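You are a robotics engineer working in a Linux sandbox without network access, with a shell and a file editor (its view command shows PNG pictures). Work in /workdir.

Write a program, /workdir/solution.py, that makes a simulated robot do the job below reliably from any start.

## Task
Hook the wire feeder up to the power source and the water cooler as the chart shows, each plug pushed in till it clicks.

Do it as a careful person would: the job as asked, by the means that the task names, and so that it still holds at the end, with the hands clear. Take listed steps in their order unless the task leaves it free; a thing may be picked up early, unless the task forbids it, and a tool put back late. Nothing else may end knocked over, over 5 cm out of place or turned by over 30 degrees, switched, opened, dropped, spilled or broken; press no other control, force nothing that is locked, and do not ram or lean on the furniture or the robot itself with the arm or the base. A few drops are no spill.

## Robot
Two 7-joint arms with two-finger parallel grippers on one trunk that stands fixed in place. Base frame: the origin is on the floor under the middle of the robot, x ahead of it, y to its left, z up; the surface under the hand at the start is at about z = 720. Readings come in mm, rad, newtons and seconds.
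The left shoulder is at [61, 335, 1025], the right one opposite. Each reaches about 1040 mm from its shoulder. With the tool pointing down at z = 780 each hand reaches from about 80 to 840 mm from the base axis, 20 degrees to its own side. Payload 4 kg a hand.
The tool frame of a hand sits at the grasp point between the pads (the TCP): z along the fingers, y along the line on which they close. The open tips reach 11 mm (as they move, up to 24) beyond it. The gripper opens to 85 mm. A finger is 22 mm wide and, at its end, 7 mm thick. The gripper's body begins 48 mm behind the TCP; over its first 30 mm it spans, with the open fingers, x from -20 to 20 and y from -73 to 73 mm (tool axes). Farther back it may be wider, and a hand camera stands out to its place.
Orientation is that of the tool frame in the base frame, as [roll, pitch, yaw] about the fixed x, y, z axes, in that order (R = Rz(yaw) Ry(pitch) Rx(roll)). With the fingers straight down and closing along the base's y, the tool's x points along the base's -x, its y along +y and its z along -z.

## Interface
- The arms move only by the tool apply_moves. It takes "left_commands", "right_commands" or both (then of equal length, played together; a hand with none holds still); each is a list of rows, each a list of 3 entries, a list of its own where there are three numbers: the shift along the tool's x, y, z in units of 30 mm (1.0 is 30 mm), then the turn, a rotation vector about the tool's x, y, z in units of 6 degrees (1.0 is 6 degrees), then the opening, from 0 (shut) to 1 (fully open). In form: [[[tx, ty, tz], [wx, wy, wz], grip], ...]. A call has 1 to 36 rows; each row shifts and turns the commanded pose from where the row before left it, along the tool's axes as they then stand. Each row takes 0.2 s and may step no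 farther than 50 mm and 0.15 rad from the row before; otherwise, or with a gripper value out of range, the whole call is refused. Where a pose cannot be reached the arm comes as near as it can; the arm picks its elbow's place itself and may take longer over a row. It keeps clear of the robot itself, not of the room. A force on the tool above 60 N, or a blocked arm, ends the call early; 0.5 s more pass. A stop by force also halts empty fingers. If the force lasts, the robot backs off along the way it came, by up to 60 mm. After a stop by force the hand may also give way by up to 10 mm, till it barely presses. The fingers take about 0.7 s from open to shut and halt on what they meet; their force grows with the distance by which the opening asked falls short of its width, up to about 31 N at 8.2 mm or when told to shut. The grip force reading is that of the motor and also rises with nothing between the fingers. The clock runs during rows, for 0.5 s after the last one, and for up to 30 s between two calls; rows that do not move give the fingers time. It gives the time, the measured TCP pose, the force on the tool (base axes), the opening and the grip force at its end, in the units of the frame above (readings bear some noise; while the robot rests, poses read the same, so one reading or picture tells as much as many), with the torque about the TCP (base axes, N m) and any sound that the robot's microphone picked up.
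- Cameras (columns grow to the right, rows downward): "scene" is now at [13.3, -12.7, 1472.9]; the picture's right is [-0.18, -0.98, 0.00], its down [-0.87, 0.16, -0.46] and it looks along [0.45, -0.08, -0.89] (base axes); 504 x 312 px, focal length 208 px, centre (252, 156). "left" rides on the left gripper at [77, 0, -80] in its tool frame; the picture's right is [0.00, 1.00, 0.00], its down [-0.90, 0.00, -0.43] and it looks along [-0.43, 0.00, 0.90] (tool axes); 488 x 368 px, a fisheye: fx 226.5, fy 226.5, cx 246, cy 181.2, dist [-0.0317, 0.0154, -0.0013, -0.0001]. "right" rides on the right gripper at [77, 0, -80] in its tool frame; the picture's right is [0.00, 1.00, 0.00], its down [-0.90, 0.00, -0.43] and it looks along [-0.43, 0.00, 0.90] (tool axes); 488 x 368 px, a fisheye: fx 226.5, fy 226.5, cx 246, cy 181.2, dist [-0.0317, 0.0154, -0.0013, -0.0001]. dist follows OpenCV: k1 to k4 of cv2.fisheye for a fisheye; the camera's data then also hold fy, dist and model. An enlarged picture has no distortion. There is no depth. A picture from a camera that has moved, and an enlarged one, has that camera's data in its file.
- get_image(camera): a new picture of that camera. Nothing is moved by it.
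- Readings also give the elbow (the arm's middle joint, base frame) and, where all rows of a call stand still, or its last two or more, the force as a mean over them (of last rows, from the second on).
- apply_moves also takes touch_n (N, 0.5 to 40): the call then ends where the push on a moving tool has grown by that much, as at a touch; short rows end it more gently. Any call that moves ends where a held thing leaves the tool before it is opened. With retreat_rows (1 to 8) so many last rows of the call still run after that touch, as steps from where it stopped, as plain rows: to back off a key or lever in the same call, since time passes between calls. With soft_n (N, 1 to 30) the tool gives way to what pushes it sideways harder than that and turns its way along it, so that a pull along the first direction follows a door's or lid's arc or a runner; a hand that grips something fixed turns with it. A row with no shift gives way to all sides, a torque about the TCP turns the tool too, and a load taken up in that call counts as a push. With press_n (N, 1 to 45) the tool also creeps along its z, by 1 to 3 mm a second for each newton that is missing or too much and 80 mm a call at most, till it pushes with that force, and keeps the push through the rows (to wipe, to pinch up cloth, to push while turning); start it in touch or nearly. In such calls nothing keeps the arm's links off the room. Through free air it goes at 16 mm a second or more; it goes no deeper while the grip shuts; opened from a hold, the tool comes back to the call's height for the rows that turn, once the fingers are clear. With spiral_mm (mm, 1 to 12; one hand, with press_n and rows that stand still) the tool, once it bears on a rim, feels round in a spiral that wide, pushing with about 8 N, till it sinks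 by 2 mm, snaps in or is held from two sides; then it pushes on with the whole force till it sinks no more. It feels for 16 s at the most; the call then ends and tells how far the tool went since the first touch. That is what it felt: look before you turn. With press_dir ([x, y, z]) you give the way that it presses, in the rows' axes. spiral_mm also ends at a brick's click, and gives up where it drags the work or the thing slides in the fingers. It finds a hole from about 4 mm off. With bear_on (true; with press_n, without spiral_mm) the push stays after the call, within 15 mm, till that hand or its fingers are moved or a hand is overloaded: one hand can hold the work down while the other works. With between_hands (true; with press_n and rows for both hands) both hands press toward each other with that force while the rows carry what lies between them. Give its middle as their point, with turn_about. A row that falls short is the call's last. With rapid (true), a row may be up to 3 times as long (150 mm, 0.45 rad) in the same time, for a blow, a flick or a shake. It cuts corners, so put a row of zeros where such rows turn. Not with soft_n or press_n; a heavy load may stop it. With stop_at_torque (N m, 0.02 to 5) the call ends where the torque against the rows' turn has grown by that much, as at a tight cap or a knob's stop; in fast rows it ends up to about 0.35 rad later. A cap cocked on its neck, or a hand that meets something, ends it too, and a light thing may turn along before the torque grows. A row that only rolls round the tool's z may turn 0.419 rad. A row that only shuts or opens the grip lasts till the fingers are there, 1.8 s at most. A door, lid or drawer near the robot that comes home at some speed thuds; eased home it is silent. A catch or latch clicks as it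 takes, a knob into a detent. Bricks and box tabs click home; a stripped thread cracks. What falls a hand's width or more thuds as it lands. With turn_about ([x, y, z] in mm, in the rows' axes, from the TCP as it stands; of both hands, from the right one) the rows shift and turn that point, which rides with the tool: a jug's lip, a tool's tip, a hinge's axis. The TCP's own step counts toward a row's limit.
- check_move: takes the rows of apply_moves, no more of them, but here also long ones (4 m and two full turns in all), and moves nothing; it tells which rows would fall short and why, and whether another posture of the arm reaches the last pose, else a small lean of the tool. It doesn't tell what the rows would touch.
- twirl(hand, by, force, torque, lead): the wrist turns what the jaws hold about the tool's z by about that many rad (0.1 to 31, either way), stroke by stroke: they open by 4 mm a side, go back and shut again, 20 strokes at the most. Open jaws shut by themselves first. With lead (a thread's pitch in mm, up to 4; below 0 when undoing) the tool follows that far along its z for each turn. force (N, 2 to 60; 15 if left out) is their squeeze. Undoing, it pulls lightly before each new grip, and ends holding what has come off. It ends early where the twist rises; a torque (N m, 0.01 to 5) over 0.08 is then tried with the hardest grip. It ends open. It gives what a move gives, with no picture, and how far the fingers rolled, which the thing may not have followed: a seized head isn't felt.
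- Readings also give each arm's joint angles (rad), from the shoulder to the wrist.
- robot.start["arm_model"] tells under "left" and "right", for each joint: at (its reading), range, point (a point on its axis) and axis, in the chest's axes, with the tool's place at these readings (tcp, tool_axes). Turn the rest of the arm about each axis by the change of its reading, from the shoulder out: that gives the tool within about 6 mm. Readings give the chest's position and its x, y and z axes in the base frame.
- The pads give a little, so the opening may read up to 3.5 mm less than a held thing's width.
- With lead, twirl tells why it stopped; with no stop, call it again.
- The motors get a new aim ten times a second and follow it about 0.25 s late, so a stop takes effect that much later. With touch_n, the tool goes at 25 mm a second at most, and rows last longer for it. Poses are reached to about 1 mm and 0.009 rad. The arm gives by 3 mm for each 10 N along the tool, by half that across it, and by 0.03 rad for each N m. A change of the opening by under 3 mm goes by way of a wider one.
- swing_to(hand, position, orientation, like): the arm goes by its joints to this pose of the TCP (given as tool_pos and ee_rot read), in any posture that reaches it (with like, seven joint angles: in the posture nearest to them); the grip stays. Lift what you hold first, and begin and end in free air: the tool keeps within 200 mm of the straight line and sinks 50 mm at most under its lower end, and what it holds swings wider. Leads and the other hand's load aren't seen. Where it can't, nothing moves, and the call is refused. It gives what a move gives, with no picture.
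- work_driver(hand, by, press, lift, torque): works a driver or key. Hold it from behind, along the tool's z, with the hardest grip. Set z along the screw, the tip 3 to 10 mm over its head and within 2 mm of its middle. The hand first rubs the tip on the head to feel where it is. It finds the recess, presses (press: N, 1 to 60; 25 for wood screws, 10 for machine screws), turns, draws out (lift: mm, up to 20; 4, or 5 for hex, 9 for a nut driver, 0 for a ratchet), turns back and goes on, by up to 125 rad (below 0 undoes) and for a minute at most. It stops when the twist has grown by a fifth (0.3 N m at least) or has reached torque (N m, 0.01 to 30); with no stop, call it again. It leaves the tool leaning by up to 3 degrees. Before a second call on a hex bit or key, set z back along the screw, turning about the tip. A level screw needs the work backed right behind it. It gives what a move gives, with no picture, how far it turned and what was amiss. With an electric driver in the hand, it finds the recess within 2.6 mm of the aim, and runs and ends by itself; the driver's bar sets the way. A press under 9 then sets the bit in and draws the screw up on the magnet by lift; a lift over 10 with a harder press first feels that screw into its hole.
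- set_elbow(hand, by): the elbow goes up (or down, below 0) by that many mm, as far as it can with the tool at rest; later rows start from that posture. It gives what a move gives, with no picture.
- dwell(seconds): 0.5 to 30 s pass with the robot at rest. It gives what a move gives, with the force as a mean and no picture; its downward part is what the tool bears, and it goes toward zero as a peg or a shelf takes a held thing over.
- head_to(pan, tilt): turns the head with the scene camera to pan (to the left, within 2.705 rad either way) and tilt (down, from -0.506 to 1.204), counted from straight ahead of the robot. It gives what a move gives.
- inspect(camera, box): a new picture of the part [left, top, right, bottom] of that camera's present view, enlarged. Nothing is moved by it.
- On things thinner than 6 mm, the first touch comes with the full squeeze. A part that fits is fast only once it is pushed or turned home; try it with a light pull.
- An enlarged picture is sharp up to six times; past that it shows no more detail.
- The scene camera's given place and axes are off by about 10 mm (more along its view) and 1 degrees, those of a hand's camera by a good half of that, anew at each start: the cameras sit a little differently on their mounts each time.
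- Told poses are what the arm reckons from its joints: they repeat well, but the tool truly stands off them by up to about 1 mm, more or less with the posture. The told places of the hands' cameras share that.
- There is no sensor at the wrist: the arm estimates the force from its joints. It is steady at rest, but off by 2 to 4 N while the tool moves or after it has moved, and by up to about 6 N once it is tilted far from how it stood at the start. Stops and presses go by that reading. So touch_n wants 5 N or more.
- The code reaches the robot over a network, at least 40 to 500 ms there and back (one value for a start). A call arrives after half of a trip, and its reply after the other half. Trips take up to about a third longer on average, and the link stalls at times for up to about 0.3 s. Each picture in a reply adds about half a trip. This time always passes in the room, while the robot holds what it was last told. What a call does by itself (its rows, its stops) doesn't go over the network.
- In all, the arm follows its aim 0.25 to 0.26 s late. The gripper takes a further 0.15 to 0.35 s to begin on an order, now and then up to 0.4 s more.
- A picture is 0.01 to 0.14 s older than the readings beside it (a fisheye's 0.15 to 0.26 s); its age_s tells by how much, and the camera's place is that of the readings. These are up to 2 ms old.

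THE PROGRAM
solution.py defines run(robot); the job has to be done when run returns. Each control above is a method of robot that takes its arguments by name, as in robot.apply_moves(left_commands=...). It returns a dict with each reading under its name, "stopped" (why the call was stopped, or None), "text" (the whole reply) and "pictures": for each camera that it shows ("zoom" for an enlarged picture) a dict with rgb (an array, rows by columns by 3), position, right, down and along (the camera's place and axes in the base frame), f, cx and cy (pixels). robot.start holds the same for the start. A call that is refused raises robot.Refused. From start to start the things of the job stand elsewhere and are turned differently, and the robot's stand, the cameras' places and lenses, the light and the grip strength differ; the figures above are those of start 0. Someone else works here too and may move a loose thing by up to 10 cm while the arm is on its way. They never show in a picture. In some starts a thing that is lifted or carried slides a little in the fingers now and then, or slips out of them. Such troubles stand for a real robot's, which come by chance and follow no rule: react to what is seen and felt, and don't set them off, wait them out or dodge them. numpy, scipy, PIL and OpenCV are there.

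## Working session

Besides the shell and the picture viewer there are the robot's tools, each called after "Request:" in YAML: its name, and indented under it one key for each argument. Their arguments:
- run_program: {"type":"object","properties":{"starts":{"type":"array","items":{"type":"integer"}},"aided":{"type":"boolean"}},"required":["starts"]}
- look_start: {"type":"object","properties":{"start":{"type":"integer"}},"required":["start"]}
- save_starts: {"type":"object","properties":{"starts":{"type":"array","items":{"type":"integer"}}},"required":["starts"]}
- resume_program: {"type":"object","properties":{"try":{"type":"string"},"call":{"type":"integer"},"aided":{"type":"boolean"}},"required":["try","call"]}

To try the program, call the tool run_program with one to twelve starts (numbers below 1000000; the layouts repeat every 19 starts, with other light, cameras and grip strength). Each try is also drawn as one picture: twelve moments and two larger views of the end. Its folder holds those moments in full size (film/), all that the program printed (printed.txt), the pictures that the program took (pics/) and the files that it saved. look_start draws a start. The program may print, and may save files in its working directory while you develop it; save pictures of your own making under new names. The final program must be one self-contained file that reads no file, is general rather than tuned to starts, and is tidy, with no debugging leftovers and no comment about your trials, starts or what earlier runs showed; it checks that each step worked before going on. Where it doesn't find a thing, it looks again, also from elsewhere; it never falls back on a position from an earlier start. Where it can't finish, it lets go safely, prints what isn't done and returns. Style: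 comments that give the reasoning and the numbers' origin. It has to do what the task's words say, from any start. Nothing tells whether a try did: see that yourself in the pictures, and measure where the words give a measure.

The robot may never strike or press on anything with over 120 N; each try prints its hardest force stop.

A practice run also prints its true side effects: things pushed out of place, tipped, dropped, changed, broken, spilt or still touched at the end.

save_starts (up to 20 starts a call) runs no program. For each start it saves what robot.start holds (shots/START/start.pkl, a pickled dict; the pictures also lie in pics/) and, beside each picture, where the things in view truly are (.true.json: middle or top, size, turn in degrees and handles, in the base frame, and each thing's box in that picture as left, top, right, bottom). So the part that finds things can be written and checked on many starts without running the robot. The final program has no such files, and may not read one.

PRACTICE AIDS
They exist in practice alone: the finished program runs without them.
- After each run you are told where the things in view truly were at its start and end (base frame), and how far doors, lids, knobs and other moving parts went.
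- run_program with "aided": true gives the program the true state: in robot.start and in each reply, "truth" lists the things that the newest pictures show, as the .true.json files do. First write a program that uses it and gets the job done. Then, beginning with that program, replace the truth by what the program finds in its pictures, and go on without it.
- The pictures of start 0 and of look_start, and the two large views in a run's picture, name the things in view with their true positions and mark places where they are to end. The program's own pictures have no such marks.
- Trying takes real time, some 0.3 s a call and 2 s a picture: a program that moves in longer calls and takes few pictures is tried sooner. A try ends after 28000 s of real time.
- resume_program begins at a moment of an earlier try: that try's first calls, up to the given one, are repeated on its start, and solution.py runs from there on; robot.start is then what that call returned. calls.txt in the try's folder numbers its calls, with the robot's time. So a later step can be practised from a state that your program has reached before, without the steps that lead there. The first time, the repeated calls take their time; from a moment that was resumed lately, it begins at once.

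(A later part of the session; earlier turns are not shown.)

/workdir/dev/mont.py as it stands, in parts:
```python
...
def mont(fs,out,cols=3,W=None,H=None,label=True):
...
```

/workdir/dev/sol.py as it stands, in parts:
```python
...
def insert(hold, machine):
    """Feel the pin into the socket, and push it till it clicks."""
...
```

Request:
run_program:
  starts: [3010,3011,3012,3013,3014,3015,3016,3017,3018]

```text
start 3010: the program ran to its end; ended at 461 s after 251 calls; force stops 0; side effects: none; picture: runs/033_start3010/film.png
truly, at the start (base frame, mm): black power lead middle [481.0, 207.0, 725.0]; black power lead plug middle [573.0, 381.0, 731.0], turned -76.0 degrees; black power lead plug middle [645.0, 85.0, 731.0], turned -76.0 degrees; yellow control lead middle [560.0, 325.0, 724.0]; yellow control lead plug middle [674.0, 349.0, 730.0], turned -123.0 degrees; yellow control lead plug middle [589.0, 219.0, 730.0], turned -123.0 degrees; blue hose middle [384.0, -108.0, 714.0]; blue hose plug middle [523.0, -250.0, 730.0], turned -85.0 degrees; blue hose plug middle [501.0, 52.0, 730.0], turned -87.0 degrees; red hose middle [491.0, -72.0, 725.0]; red hose plug middle [555.0, -164.0, 729.0], turned -102.0 degrees; red hose plug middle [587.0, -13.0, 729.0], turned -102.0 degrees; hook-up chart middle [876.0, 33.0, 960.0], turned -95.0 degrees
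truly, at the end (base frame, mm): black power lead middle [567.0, 247.0, 747.0]; black power lead plug middle [694.0, 395.0, 770.0], turned -90.0 degrees; black power lead plug middle [694.0, 90.0, 770.0], turned -90.0 degrees; yellow control lead middle [612.0, 232.0, 762.0]; yellow control lead plug middle [694.0, 315.0, 770.0], turned -90.0 degrees; yellow control lead plug middle [694.0, 160.0, 770.0], turned -90.0 degrees; blue hose middle [568.0, -132.0, 743.0]; blue hose plug middle [694.0, -285.0, 770.0], turned -90.0 degrees; blue hose plug middle [694.0, 20.0, 770.0], turned -90.0 degrees; red hose middle [612.0, -127.0, 765.0]; red hose plug middle [694.0, -205.0, 770.0], turned -90.0 degrees; red hose plug middle [694.0, -50.0, 770.0], turned -90.0 degrees
All eight plugs are clicked in.

start 3011: the program ran to its end; ended at 487 s after 270 calls; force stops 0; side effects: none; picture: runs/033_start3011/film.png
truly, at the start (base frame, mm): black power lead middle [336.0, 112.0, 725.0]; black power lead plug middle [440.0, 283.0, 731.0], turned -81.0 degrees; black power lead plug middle [487.0, -19.0, 731.0], turned -81.0 degrees; yellow control lead middle [460.0, 153.0, 724.0]; yellow control lead plug middle [550.0, 221.0, 730.0], turned -97.0 degrees; yellow control lead plug middle [533.0, 67.0, 730.0], turned -97.0 degrees; blue hose middle [340.0, -209.0, 724.0]; blue hose plug middle [439.0, -383.0, 729.0], turned -101.0 degrees; blue hose plug middle [497.0, -84.0, 729.0], turned -101.0 degrees; red hose middle [465.0, -304.0, 725.0]; red hose plug middle [575.0, -328.0, 729.0], turned -59.0 degrees; red hose plug middle [495.0, -195.0, 729.0], turned -59.0 degrees; hook-up chart middle [782.0, -24.0, 960.0], turned -92.0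 degrees
truly, at the end (base frame, mm): black power lead middle [467.0, 142.0, 745.0]; black power lead plug middle [594.0, 295.0, 769.0], turned -90.0 degrees; black power lead plug middle [594.0, -10.0, 770.0], turned -90.0 degrees; yellow control lead middle [512.0, 137.0, 760.0]; yellow control lead plug middle [594.0, 215.0, 769.0], turned -90.0 degrees; yellow control lead plug middle [594.0, 60.0, 769.0], turned -90.0 degrees; blue hose middle [468.0, -233.0, 741.0]; blue hose plug middle [594.0, -385.0, 769.0], turned -90.0 degrees; blue hose plug middle [594.0, -80.0, 769.0], turned -90.0 degrees; red hose middle [512.0, -227.0, 763.0]; red hose plug middle [594.0, -305.0, 769.0], turned -90.0 degrees; red hose plug middle [594.0, -150.0, 769.0], turned -90.0 degrees
Setback: the yellow plug isn't seen home in the wire feeder.
All eight plugs are clicked in.

start 3012: the program ran to its end; ended at 473 s after 259 calls; force stops 0; side effects: none; picture: runs/033_start3012/film.png
truly, at the start (base frame, mm): black power lead middle [300.0, 156.0, 725.0]; black power lead plug middle [467.0, 265.0, 731.0], turned -107.0 degrees; black power lead plug middle [380.0, -27.0, 731.0], turned -107.0 degrees; yellow control lead middle [405.0, 20.0, 724.0]; yellow control lead plug middle [438.0, 128.0, 730.0], turned -61.0 degrees; yellow control lead plug middle [514.0, -7.0, 730.0], turned -60.0 degrees; blue hose middle [311.0, -276.0, 724.0]; blue hose plug middle [463.0, -406.0, 729.0], turned -81.0 degrees; blue hose plug middle [415.0, -104.0, 729.0], turned -81.0 degrees; red hose middle [403.0, -274.0, 725.0]; red hose plug middle [511.0, -307.0, 729.0], turned -64.0 degrees; red hose plug middle [442.0, -168.0, 729.0], turned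 -64.0 degrees; hook-up chart middle [724.0, -19.0, 960.0], turned -87.0 degrees
truly, at the end (base frame, mm): black power lead middle [417.0, 143.0, 746.0]; black power lead plug middle [544.0, 295.0, 769.0], turned -90.0 degrees; black power lead plug middle [544.0, -10.0, 770.0], turned -90.0 degrees; yellow control lead middle [462.0, 137.0, 762.0]; yellow control lead plug middle [544.0, 215.0, 770.0], turned -90.0 degrees; yellow control lead plug middle [544.0, 60.0, 770.0], turned -90.0 degrees; blue hose middle [418.0, -233.0, 742.0]; blue hose plug middle [544.0, -385.0, 769.0], turned -90.0 degrees; blue hose plug middle [544.0, -80.0, 769.0], turned -90.0 degrees; red hose middle [462.0, -227.0, 764.0]; red hose plug middle [544.0, -305.0, 769.0], turned -89.0 degrees; red hose plug middle [544.0, -150.0, 770.0], turned -90.0 degrees
All eight plugs are clicked in.

start 3013: the program ran to its end; ended at 500 s after 259 calls; force stops 0; side effects: none; picture: runs/033_start3013/film.png
truly, at the start (base frame, mm): black power lead middle [293.0, 105.0, 725.0]; black power lead plug middle [421.0, 259.0, 731.0], turned -89.0 degrees; black power lead plug middle [424.0, -46.0, 731.0], turned -89.0 degrees; yellow control lead middle [429.0, 139.0, 724.0]; yellow control lead plug middle [512.0, 216.0, 730.0], turned -91.0 degrees; yellow control lead plug middle [510.0, 61.0, 730.0], turned -91.0 degrees; blue hose middle [295.0, -332.0, 724.0]; blue hose plug middle [476.0, -418.0, 729.0], turned -66.0 degrees; blue hose plug middle [350.0, -140.0, 729.0], turned -66.0 degrees; red hose middle [427.0, -204.0, 725.0]; red hose plug middle [487.0, -299.0, 729.0], turned -104.0 degrees; red hose plug middle [526.0, -149.0, 729.0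], turned -104.0 degrees; hook-up chart middle [716.0, -71.0, 960.0], turned -89.0 degrees
truly, at the end (base frame, mm): black power lead middle [417.0, 93.0, 746.0]; black power lead plug middle [544.0, 245.0, 769.0], turned -90.0 degrees; black power lead plug middle [544.0, -60.0, 769.0], turned -90.0 degrees; yellow control lead middle [462.0, 88.0, 760.0]; yellow control lead plug middle [544.0, 165.0, 770.0], turned -90.0 degrees; yellow control lead plug middle [544.0, 10.0, 769.0], turned -90.0 degrees; blue hose middle [418.0, -282.0, 742.0]; blue hose plug middle [545.0, -435.0, 770.0], turned -90.0 degrees; blue hose plug middle [544.0, -130.0, 769.0], turned -90.0 degrees; red hose middle [462.0, -277.0, 763.0]; red hose plug middle [544.0, -355.0, 769.0], turned -89.0 degrees; red hose plug middle [544.0, -200.0, 769.0], turned -90.0 degrees
All eight plugs are clicked in.

start 3014: the program ran to its end; ended at 487 s after 269 calls; force stops 0; side effects: none; picture: runs/033_start3014/film.png
truly, at the start (base frame, mm): black power lead middle [518.0, 257.0, 727.0]; black power lead plug middle [642.0, 418.0, 731.0], turned -86.0 degrees; black power lead plug middle [653.0, 114.0, 731.0], turned -86.0 degrees; yellow control lead middle [503.0, 280.0, 724.0]; yellow control lead plug middle [604.0, 332.0, 730.0], turned -107.0 degrees; yellow control lead plug middle [561.0, 182.0, 730.0], turned -107.0 degrees; blue hose middle [482.0, -93.0, 724.0]; blue hose plug middle [609.0, -249.0, 729.0], turned -91.0 degrees; blue hose plug middle [615.0, 56.0, 729.0], turned -91.0 degrees; red hose middle [556.0, -140.0, 725.0]; red hose plug middle [664.0, -171.0, 729.0], turned -62.0 degrees; red hose plug middle [593.0, -33.0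, 729.0], turned -63.0 degrees
truly, at the end (base frame, mm): black power lead middle [568.0, 241.0, 743.0]; black power lead plug middle [694.0, 395.0, 769.0], turned -90.0 degrees; black power lead plug middle [694.0, 90.0, 769.0], turned -90.0 degrees; yellow control lead middle [612.0, 237.0, 761.0]; yellow control lead plug middle [694.0, 315.0, 769.0], turned -90.0 degrees; yellow control lead plug middle [694.0, 160.0, 770.0], turned -90.0 degrees; blue hose middle [568.0, -132.0, 743.0]; blue hose plug middle [694.0, -285.0, 770.0], turned -90.0 degrees; blue hose plug middle [694.0, 20.0, 769.0], turned -90.0 degrees; red hose middle [612.0, -127.0, 764.0]; red hose plug middle [694.0, -205.0, 770.0], turned -90.0 degrees; red hose plug middle [694.0, -50.0, 770.0], turned -90.0 degrees
All eight plugs are clicked in.

start 3015: the program ran to its end; ended at 544 s after 256 calls; force stops 0; side effects: none; picture: runs/033_start3015/film.png
truly, at the start (base frame, mm): black power lead middle [343.0, 109.0, 725.0]; black power lead plug middle [467.0, 266.0, 731.0], turned -88.0 degrees; black power lead plug middle [478.0, -39.0, 731.0], turned -88.0 degrees; yellow control lead middle [353.0, 53.0, 724.0]; yellow control lead plug middle [381.0, 162.0, 730.0], turned -58.0 degrees; yellow control lead plug middle [464.0, 31.0, 730.0], turned -58.0 degrees; blue hose middle [371.0, -269.0, 724.0]; blue hose plug middle [529.0, -393.0, 729.0], turned -78.0 degrees; blue hose plug middle [467.0, -94.0, 729.0], turned -78.0 degrees; red hose middle [397.0, -278.0, 725.0]; red hose plug middle [507.0, -301.0, 729.0], turned -59.0 degrees; red hose plug middle [427.0, -169.0, 729.0], turned -59.0 degrees; hook-up chart middle [738.0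, -21.0, 960.0], turned -92.0 degrees
truly, at the end (base frame, mm): black power lead middle [417.0, 142.0, 747.0]; black power lead plug middle [544.0, 295.0, 770.0], turned -90.0 degrees; black power lead plug middle [544.0, -10.0, 770.0], turned -90.0 degrees; yellow control lead middle [462.0, 137.0, 761.0]; yellow control lead plug middle [544.0, 215.0, 770.0], turned -90.0 degrees; yellow control lead plug middle [544.0, 60.0, 770.0], turned -90.0 degrees; blue hose middle [418.0, -232.0, 743.0]; blue hose plug middle [545.0, -385.0, 770.0], turned -90.0 degrees; blue hose plug middle [544.0, -80.0, 770.0], turned -90.0 degrees; red hose middle [462.0, -227.0, 765.0]; red hose plug middle [545.0, -305.0, 770.0], turned -89.0 degrees; red hose plug middle [544.0, -150.0, 770.0], turned -90.0 degrees
All eight plugs are clicked in.

start 3016: the program ran to its end; ended at 502 s after 256 calls; force stops 0; side effects: none; picture: runs/033_start3016/film.png
truly, at the start (base frame, mm): black power lead middle [351.0, 236.0, 727.0]; black power lead plug middle [484.0, 396.0, 731.0], turned -87.0 degrees; black power lead plug middle [476.0, 90.0, 731.0], turned -85.0 degrees; yellow control lead middle [335.0, 141.0, 724.0]; yellow control lead plug middle [432.0, 197.0, 730.0], turned -103.0 degrees; yellow control lead plug middle [398.0, 45.0, 730.0], turned -106.0 degrees; blue hose middle [378.0, -137.0, 724.0]; blue hose plug middle [496.0, -300.0, 729.0], turned -95.0 degrees; blue hose plug middle [520.0, 4.0, 729.0], turned -95.0 degrees; red hose middle [409.0, -157.0, 725.0]; red hose plug middle [495.0, -230.0, 729.0], turned -87.0 degrees; red hose plug middle [487.0, -75.0, 729.0], turned -87.0 degrees; hook-up chart middle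 [770.0, 45.0, 960.0], turned -94.0 degrees
truly, at the end (base frame, mm): black power lead middle [486.0, 253.0, 757.0]; black power lead plug middle [594.0, 396.0, 770.0], turned -91.0 degrees; black power lead plug middle [594.0, 90.0, 769.0], turned -90.0 degrees; yellow control lead middle [511.0, 237.0, 760.0]; yellow control lead plug middle [594.0, 315.0, 770.0], turned -90.0 degrees; yellow control lead plug middle [594.0, 160.0, 769.0], turned -90.0 degrees; blue hose middle [468.0, -132.0, 741.0]; blue hose plug middle [594.0, -285.0, 769.0], turned -90.0 degrees; blue hose plug middle [594.0, 20.0, 769.0], turned -90.0 degrees; red hose middle [512.0, -127.0, 762.0]; red hose plug middle [594.0, -205.0, 769.0], turned -90.0 degrees; red hose plug middle [594.0, -50.0, 769.0], turned -90.0 degrees
All eight plugs are clicked in.

start 3017: the program ran to its end; ended at 457 s after 260 calls; force stops 0; side effects: none; picture: runs/033_start3017/film.png
truly, at the start (base frame, mm): black power lead middle [253.0, 165.0, 721.0]; black power lead plug middle [385.0, 315.0, 731.0], turned -91.0 degrees; black power lead plug middle [379.0, 10.0, 731.0], turned -91.0 degrees; yellow control lead middle [385.0, 173.0, 724.0]; yellow control lead plug middle [473.0, 244.0, 730.0], turned -94.0 degrees; yellow control lead plug middle [461.0, 90.0, 730.0], turned -94.0 degrees; blue hose middle [374.0, -177.0, 724.0]; blue hose plug middle [514.0, -321.0, 729.0], turned -86.0 degrees; blue hose plug middle [493.0, -17.0, 729.0], turned -86.0 degrees; red hose middle [333.0, -117.0, 731.0]; red hose plug middle [392.0, -209.0, 730.0], turned -103.0 degrees; red hose plug middle [433.0, -75.0, 730.0], turned -112.0 degrees; hook-up chart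 middle [722.0, 29.0, 960.0], turned -89.0 degrees
truly, at the end (base frame, mm): black power lead middle [417.0, 192.0, 746.0]; black power lead plug middle [544.0, 345.0, 770.0], turned -90.0 degrees; black power lead plug middle [544.0, 40.0, 770.0], turned -90.0 degrees; yellow control lead middle [462.0, 187.0, 761.0]; yellow control lead plug middle [544.0, 265.0, 769.0], turned -90.0 degrees; yellow control lead plug middle [544.0, 110.0, 770.0], turned -90.0 degrees; blue hose middle [418.0, -183.0, 742.0]; blue hose plug middle [544.0, -335.0, 769.0], turned -90.0 degrees; blue hose plug middle [544.0, -30.0, 769.0], turned -90.0 degrees; red hose middle [462.0, -177.0, 764.0]; red hose plug middle [544.0, -255.0, 770.0], turned -90.0 degrees; red hose plug middle [544.0, -100.0, 770.0], turned -90.0 degrees
All eight plugs are clicked in.

start 3018: the program ran to its end; ended at 555 s after 255 calls; force stops 0; side effects: none; picture: runs/033_start3018/film.png
truly, at the start (base frame, mm): black power lead middle [346.0, 155.0, 725.0]; black power lead plug middle [512.0, 266.0, 731.0], turned -106.0 degrees; black power lead plug middle [429.0, -27.0, 731.0], turned -106.0 degrees; yellow control lead middle [396.0, 123.0, 724.0]; yellow control lead plug middle [489.0, 188.0, 730.0], turned -98.0 degrees; yellow control lead plug middle [466.0, 34.0, 730.0], turned -98.0 degrees; blue hose middle [292.0, -274.0, 724.0]; blue hose plug middle [451.0, -395.0, 729.0], turned -78.0 degrees; blue hose plug middle [386.0, -97.0, 729.0], turned -78.0 degrees; red hose middle [335.0, -232.0, 725.0]; red hose plug middle [417.0, -309.0, 729.0], turned -90.0 degrees; red hose plug middle [416.0, -154.0, 729.0], turned -90.0 degrees; hook-up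 chart middle [730.0, -40.0, 960.0], turned -87.0 degrees
truly, at the end (base frame, mm): black power lead middle [418.0, 143.0, 744.0]; black power lead plug middle [544.0, 295.0, 769.0], turned -90.0 degrees; black power lead plug middle [544.0, -10.0, 770.0], turned -90.0 degrees; yellow control lead middle [461.0, 137.0, 767.0]; yellow control lead plug middle [544.0, 215.0, 771.0], turned -89.0 degrees; yellow control lead plug middle [544.0, 60.0, 771.0], turned -90.0 degrees; blue hose middle [418.0, -232.0, 743.0]; blue hose plug middle [545.0, -385.0, 770.0], turned -90.0 degrees; blue hose plug middle [544.0, -80.0, 770.0], turned -90.0 degrees; red hose middle [463.0, -227.0, 764.0]; red hose plug middle [545.0, -305.0, 770.0], turned -90.0 degrees; red hose plug middle [545.0, -150.0, 770.0], turned -90.0 degrees
All eight plugs are clicked in.
```

View /workdir/runs/032_start3009/film.png

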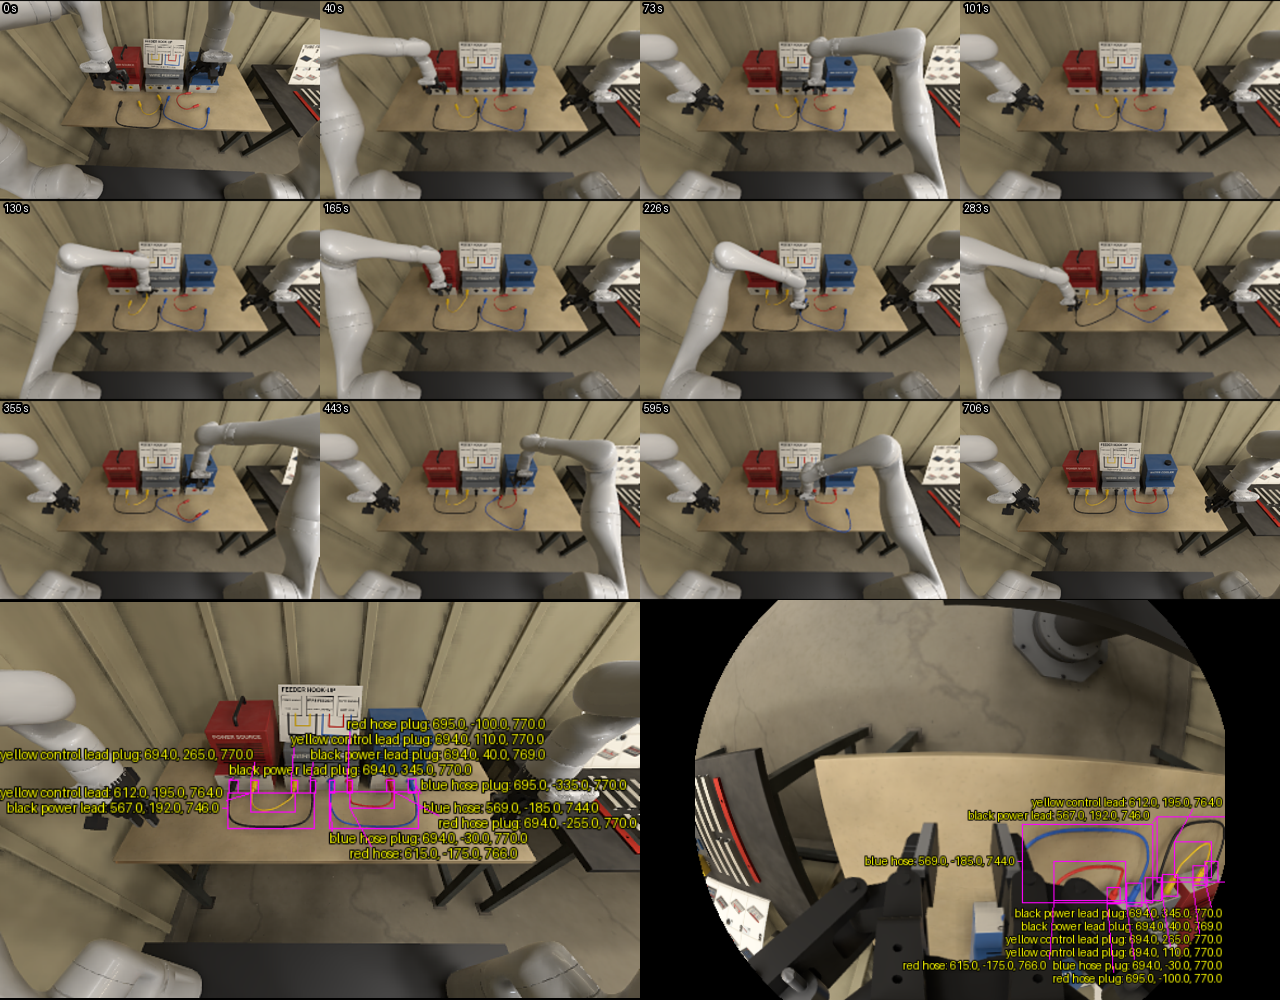

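```bash
cd /workdir && ls runs/033_start3016/film | tr '\n' ' '; echo; sed -n '55,90p' runs/033_start3011/calls.txt | tr '\n' ';'; echo; ls runs/033_start3011/pics | grep png | tr '\n' ' ' | cut -c1-900; echo; ls runs/033_start3016/pics | grep png | tail -14 | tr '\n' ' '; cat dev/mont.py
```

```text
00_0s.png 01_40s.png 02_62s.png 03_83s.png 04_112s.png 05_135s.png 06_178s.png 07_227s.png 08_284s.png 09_352s.png 10_415s.png 11_502s.png 
55 83.9 s get_image;56 85.5 s apply_moves;57 85.6 s get_image;58 91.7 s apply_moves;59 91.8 s inspect;60 93.4 s apply_moves;61 97.7 s apply_moves;62 98.9 s apply_moves;63 102.5 s apply_moves;64 102.5 s inspect;65 104.2 s apply_moves;66 106.6 s apply_moves;67 109.6 s apply_moves;68 112.5 s apply_moves;69 115.5 s apply_moves;70 117.0 s apply_moves;71 118.7 s apply_moves;72 119.7 s apply_moves;73 119.8 s inspect;74 120.6 s apply_moves;75 122.9 s apply_moves;76 123.0 s get_image;77 125.3 s apply_moves;78 125.4 s get_image;79 127.2 s apply_moves;80 127.3 s get_image;81 134.7 s apply_moves;82 134.8 s inspect;83 136.1 s apply_moves;84 140.5 s apply_moves;85 141.6 s apply_moves;86 144.6 s apply_moves;87 147.6 s apply_moves;88 150.5 s apply_moves;89 152.1 s apply_moves;90 154.7 s apply_moves;
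000_left.png 000_right.png 000_scene.png 010_scene.png 011_zoom.png 012_zoom.png 013_zoom.png 015_left.png 018_left.png 020_left.png 022_left.png 025_left.png 027_left.png 029_left.png 032_left.png 034_left.png 038_right.png 040_right.png 042_right.png 046_right.png 048_right.png 052_right.png 054_right.png 057_right.png 059_right.png 063_left.png 065_left.png 067_left.png 070_zoom.png 076_zoom.png 088_zoom.png 091_left.png 094_left.png 096_left.png 099_zoom.png 111_zoom.png 113_left.png 115_left.png 118_left.png 120_zoom.png 126_zoom.png 137_zoom.png 139_left.png 141_left.png 144_left.png 147_zoom.png 153_zoom.png 164_zoom.png 167_left.png 169_left.png 171_left.png 173_zoom.png 179_zoom.png 189_zoom.png 192_right.png 195_right.png 197_right.png 199_zoom.png 205_zoom.png 217_zoom.png 219_right.png 221_right.png 223_right.png 226_zoom.png 231_zoom.png 241_zoom.png 243_right.png 245_right.

251_right.png 253_right.png 255_right.png 258_zoom.png 263_zoom.png 274_zoom.png 277_zoom.png 279_zoom.png 281_zoom.png 283_zoom.png 287_zoom.png 289_zoom.png 291_zoom.png 293_zoom.png import cv2,glob,numpy as np,sys
def mont(fs,out,cols=3,W=None,H=None,label=True):
    ims=[cv2.imread(f) if isinstance(f,str) else f for f in fs]
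    W=W or max(i.shape[1] for i in ims); H=H or max(i.shape[0] for i in ims)
    o=[]
    for f,i in zip(fs,ims):
        s=min(W/i.shape[1],H/i.shape[0])
        if s<1 or (label==2): i=cv2.resize(i,None,fx=s,fy=s,interpolation=cv2.INTER_AREA if s<1 else cv2.INTER_CUBIC)
        t=np.zeros((H,W,3),np.uint8);t[:i.shape[0],:i.shape[1]]=i[:H,:W]
        if label and isinstance(f,str): cv2.putText(t,f.split('/')[-1],(3,12),0,0.4,(0,255,0),1)
        o.append(t)
    while len(o)%cols:o.append(np.zeros((H,W,3),np.uint8))
    cv2.imwrite(out,np.vstack([np.hstack(o[k:k+cols]) for k in range(0,len(o),cols)]))
if __name__=='__main__':
    mont(sys.argv[3:],sys.argv[1],int(sys.argv[2]))
```

View /workdir/runs/033_start3016/film.png

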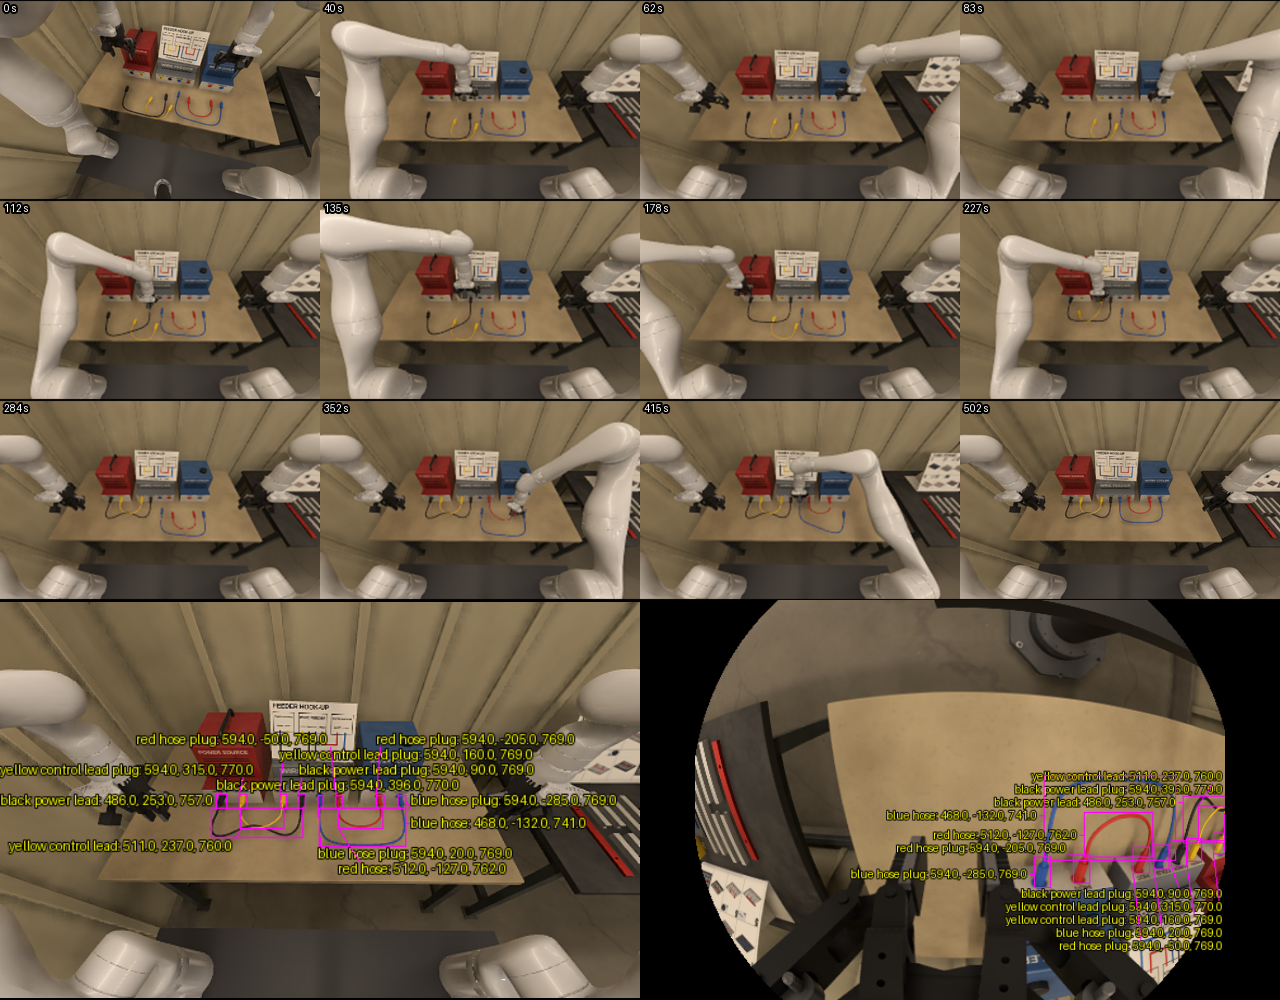

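```bash
cd /workdir && python3 - <<'EOF'
import cv2,sys,glob
sys.path.insert(0,'dev')
from mont import mont
def crop(f,b,s=3):
    i=cv2.imread(f); h,w=i.shape[:2]
    return cv2.resize(i[int(b[1]*h):int(b[3]*h),int(b[0]*w):int(b[2]*w)],(488,368),interpolation=cv2.INTER_CUBIC)
R='runs/033_start3016/'
L=sorted(glob.glob(R+'pics/*_left.png'))
print(L[-12:])
ims=[L[-11],L[-5],L[-2],crop(R+'film/07_227s.png',(0.28,0.42,0.55,0.72)),crop(R+'film/08_284s.png',(0.28,0.42,0.55,0.72)),crop(R+'film/11_502s.png',(0.28,0.42,0.55,0.72)),
 'runs/033_start3011/pics/076_zoom.png','runs/033_start3011/pics/088_zoom.png','runs/033_start3011/pics/111_zoom.png']
mont(ims,'/tmp/m.png',3,488,368)
EOF
```

```text
['runs/033_start3016/pics/064_left.png', 'runs/033_start3016/pics/067_left.png', 'runs/033_start3016/pics/069_left.png', 'runs/033_start3016/pics/094_left.png', 'runs/033_start3016/pics/096_left.png', 'runs/033_start3016/pics/098_left.png', 'runs/033_start3016/pics/121_left.png', 'runs/033_start3016/pics/123_left.png', 'runs/033_start3016/pics/125_left.png', 'runs/033_start3016/pics/147_left.png', 'runs/033_start3016/pics/150_left.png', 'runs/033_start3016/pics/152_left.png']
```

View /tmp/m.png

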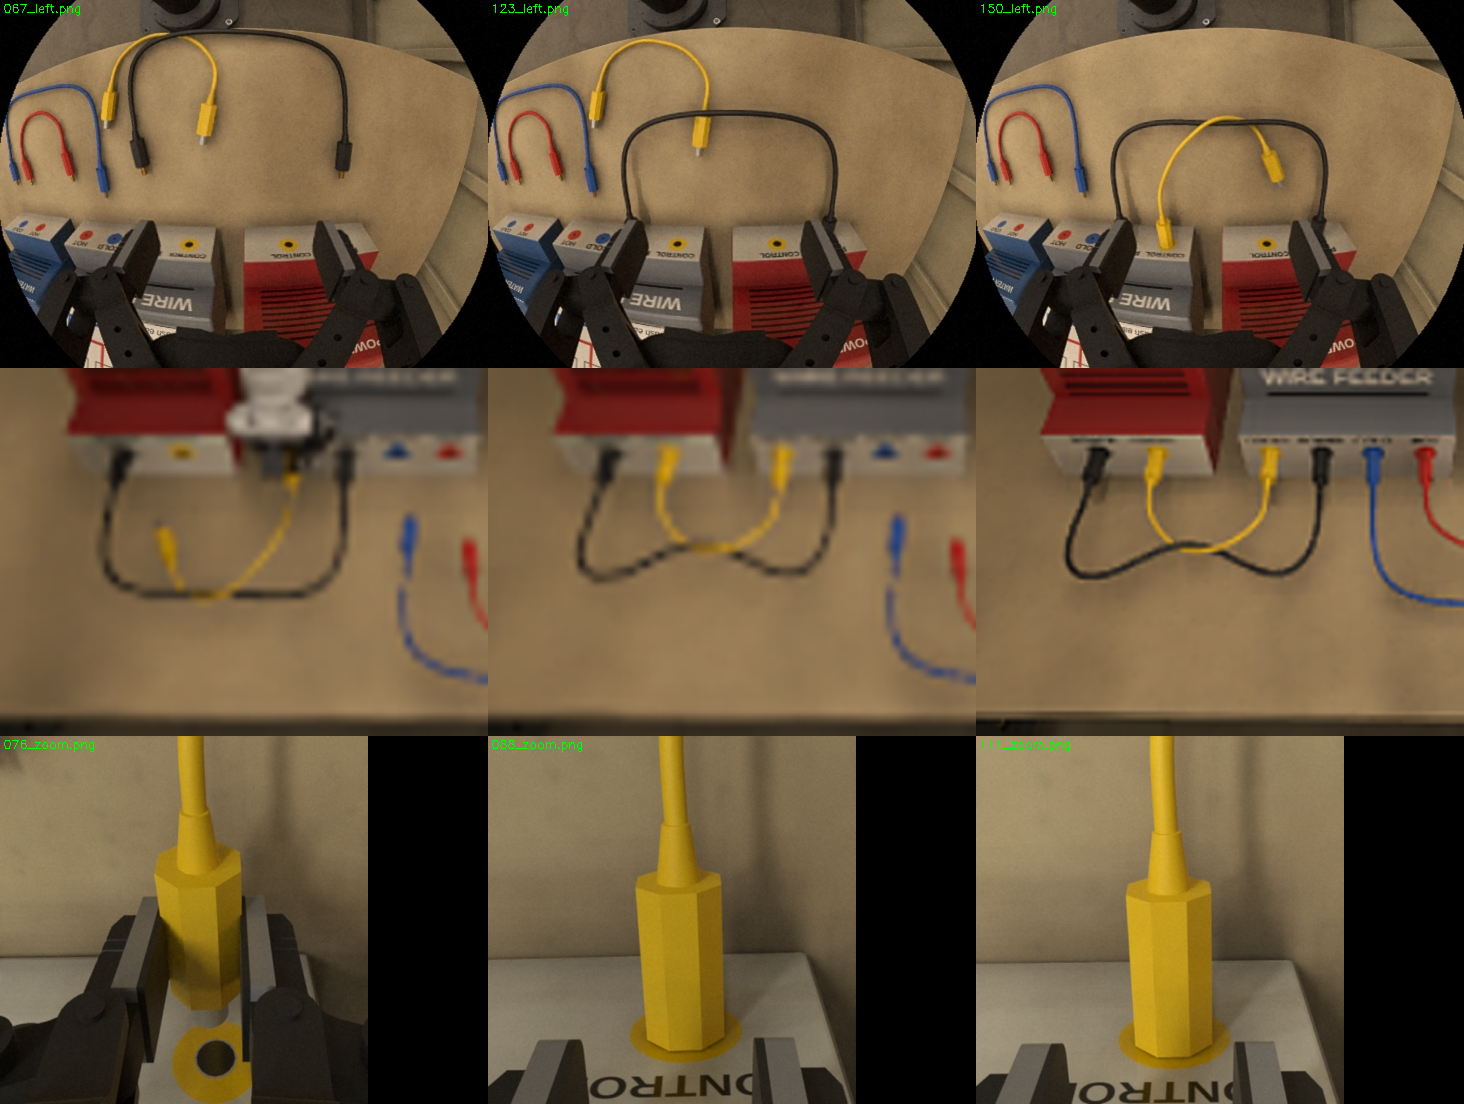

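```bash
cd /workdir && md5sum solution.py runs/033_start3018/solution.py runs/032_start3000/solution.py && python3 -m py_compile solution.py && grep -c -i "dbg\|truth\|pickle\|open(" solution.py; head -c 1500 dev/inject.py; echo ----; head -c 900 dev/inject2.py; cat runs/03[23]_*/printed.txt | sort | uniq -c
```

```text
3d25f34dd2ebe9dbf0204a31c6f354f4  solution.py
3d25f34dd2ebe9dbf0204a31c6f354f4  runs/033_start3018/solution.py
3d25f34dd2ebe9dbf0204a31c6f354f4  runs/032_start3000/solution.py
0


# ---- development only: faults for testing the recovery ----
_rng = [None]
def _r(arm):
    if _rng[0] is None: _rng[0] = np.random.default_rng(int(abs(arm.mount[0]) * 1e6) % 100000)
    return _rng[0]
_carry, _take = carry, take
def carry(bench, hold, machine):
    arm = hold.arm; r = _r(arm); u = r.random()
    if u > 0.45: return _carry(bench, hold, machine)
    play = arm.play
    def faulty(rows, **o):
        arm.play = play
        k = int(r.integers(max(2, len(rows) // 4), len(rows) + 1))
        play(rows[:k], **o)
        w = arm.width
        dbg('TROUBLE injected', 'drop' if u < 0.25 else 'slide', k, len(rows))
        if u < 0.25:
            play([[[0, 0, 0], [0, 0, 0], (w + 20) / 85]] * 4)
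        else:
            play([[[0, 0, 0], [0, 0, 0], (w + 0.3) / 85]] * 2 + [[[r.uniform(-.25, .25), 0, -0.1], [0, r.uniform(-1, 1), 0], (w + 0.3) / 85]])
            arm.aim_here()
        out = play([[[0, 0, 0], [0, 0, 0], 0.0]])
        return play(rows[k:], **o) if rows[k:] else out
    arm.play = faulty
    try: _carry(bench, hold, machine)
    finally: arm.play = play
def take(bench, plug, choice):
    r = _r(bench.arm)
    if r.random() < 0.15 and plug in bench.loose:
        a, d = r.uniform(0, 6.28), r.uniform(10, 80)
        shift = np.array([np.cos(a), np.sin(a), 0]) * d
        dbg('TROUBLE injected stale', shift)
        plug.middle = plug.middle + shift
        bench.views = [v for v in bench.views]
        import copy
        for i, v in enumerate(bench.vi----


# ---- development only: plugs left half in, and false alarms ----
_rng = [None]
def _r(arm):
    if _rng[0] is None: _rng[0] = np.random.default_rng(int(abs(arm.mount[0]) * 1e6) % 100000)
    return _rng[0]
_insert, _is_home = insert, is_home
def insert(hold, machine):
    arm = hold.arm; r = _r(arm)
    if r.random() > 0.25: return _insert(hold, machine)
    line_up(hold, machine)
    arm.move(hold.before(machine, -r.uniform(5, 9)), step=1.5, touch_n=7)
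    dbg('TROUBLE injected half in', hold.depth_in(machine))
def is_home(arm, machine, colour, again):
    ok = _is_home(arm, machine, colour, again)
    if ok and not again and _r(arm).random() < 0.08:
        dbg('TROUBLE injected false alarm'); return False
    return ok
     19 All eight plugs are clicked in.
      1 Setback: the yellow plug isn't seen home in the wire feeder.
```

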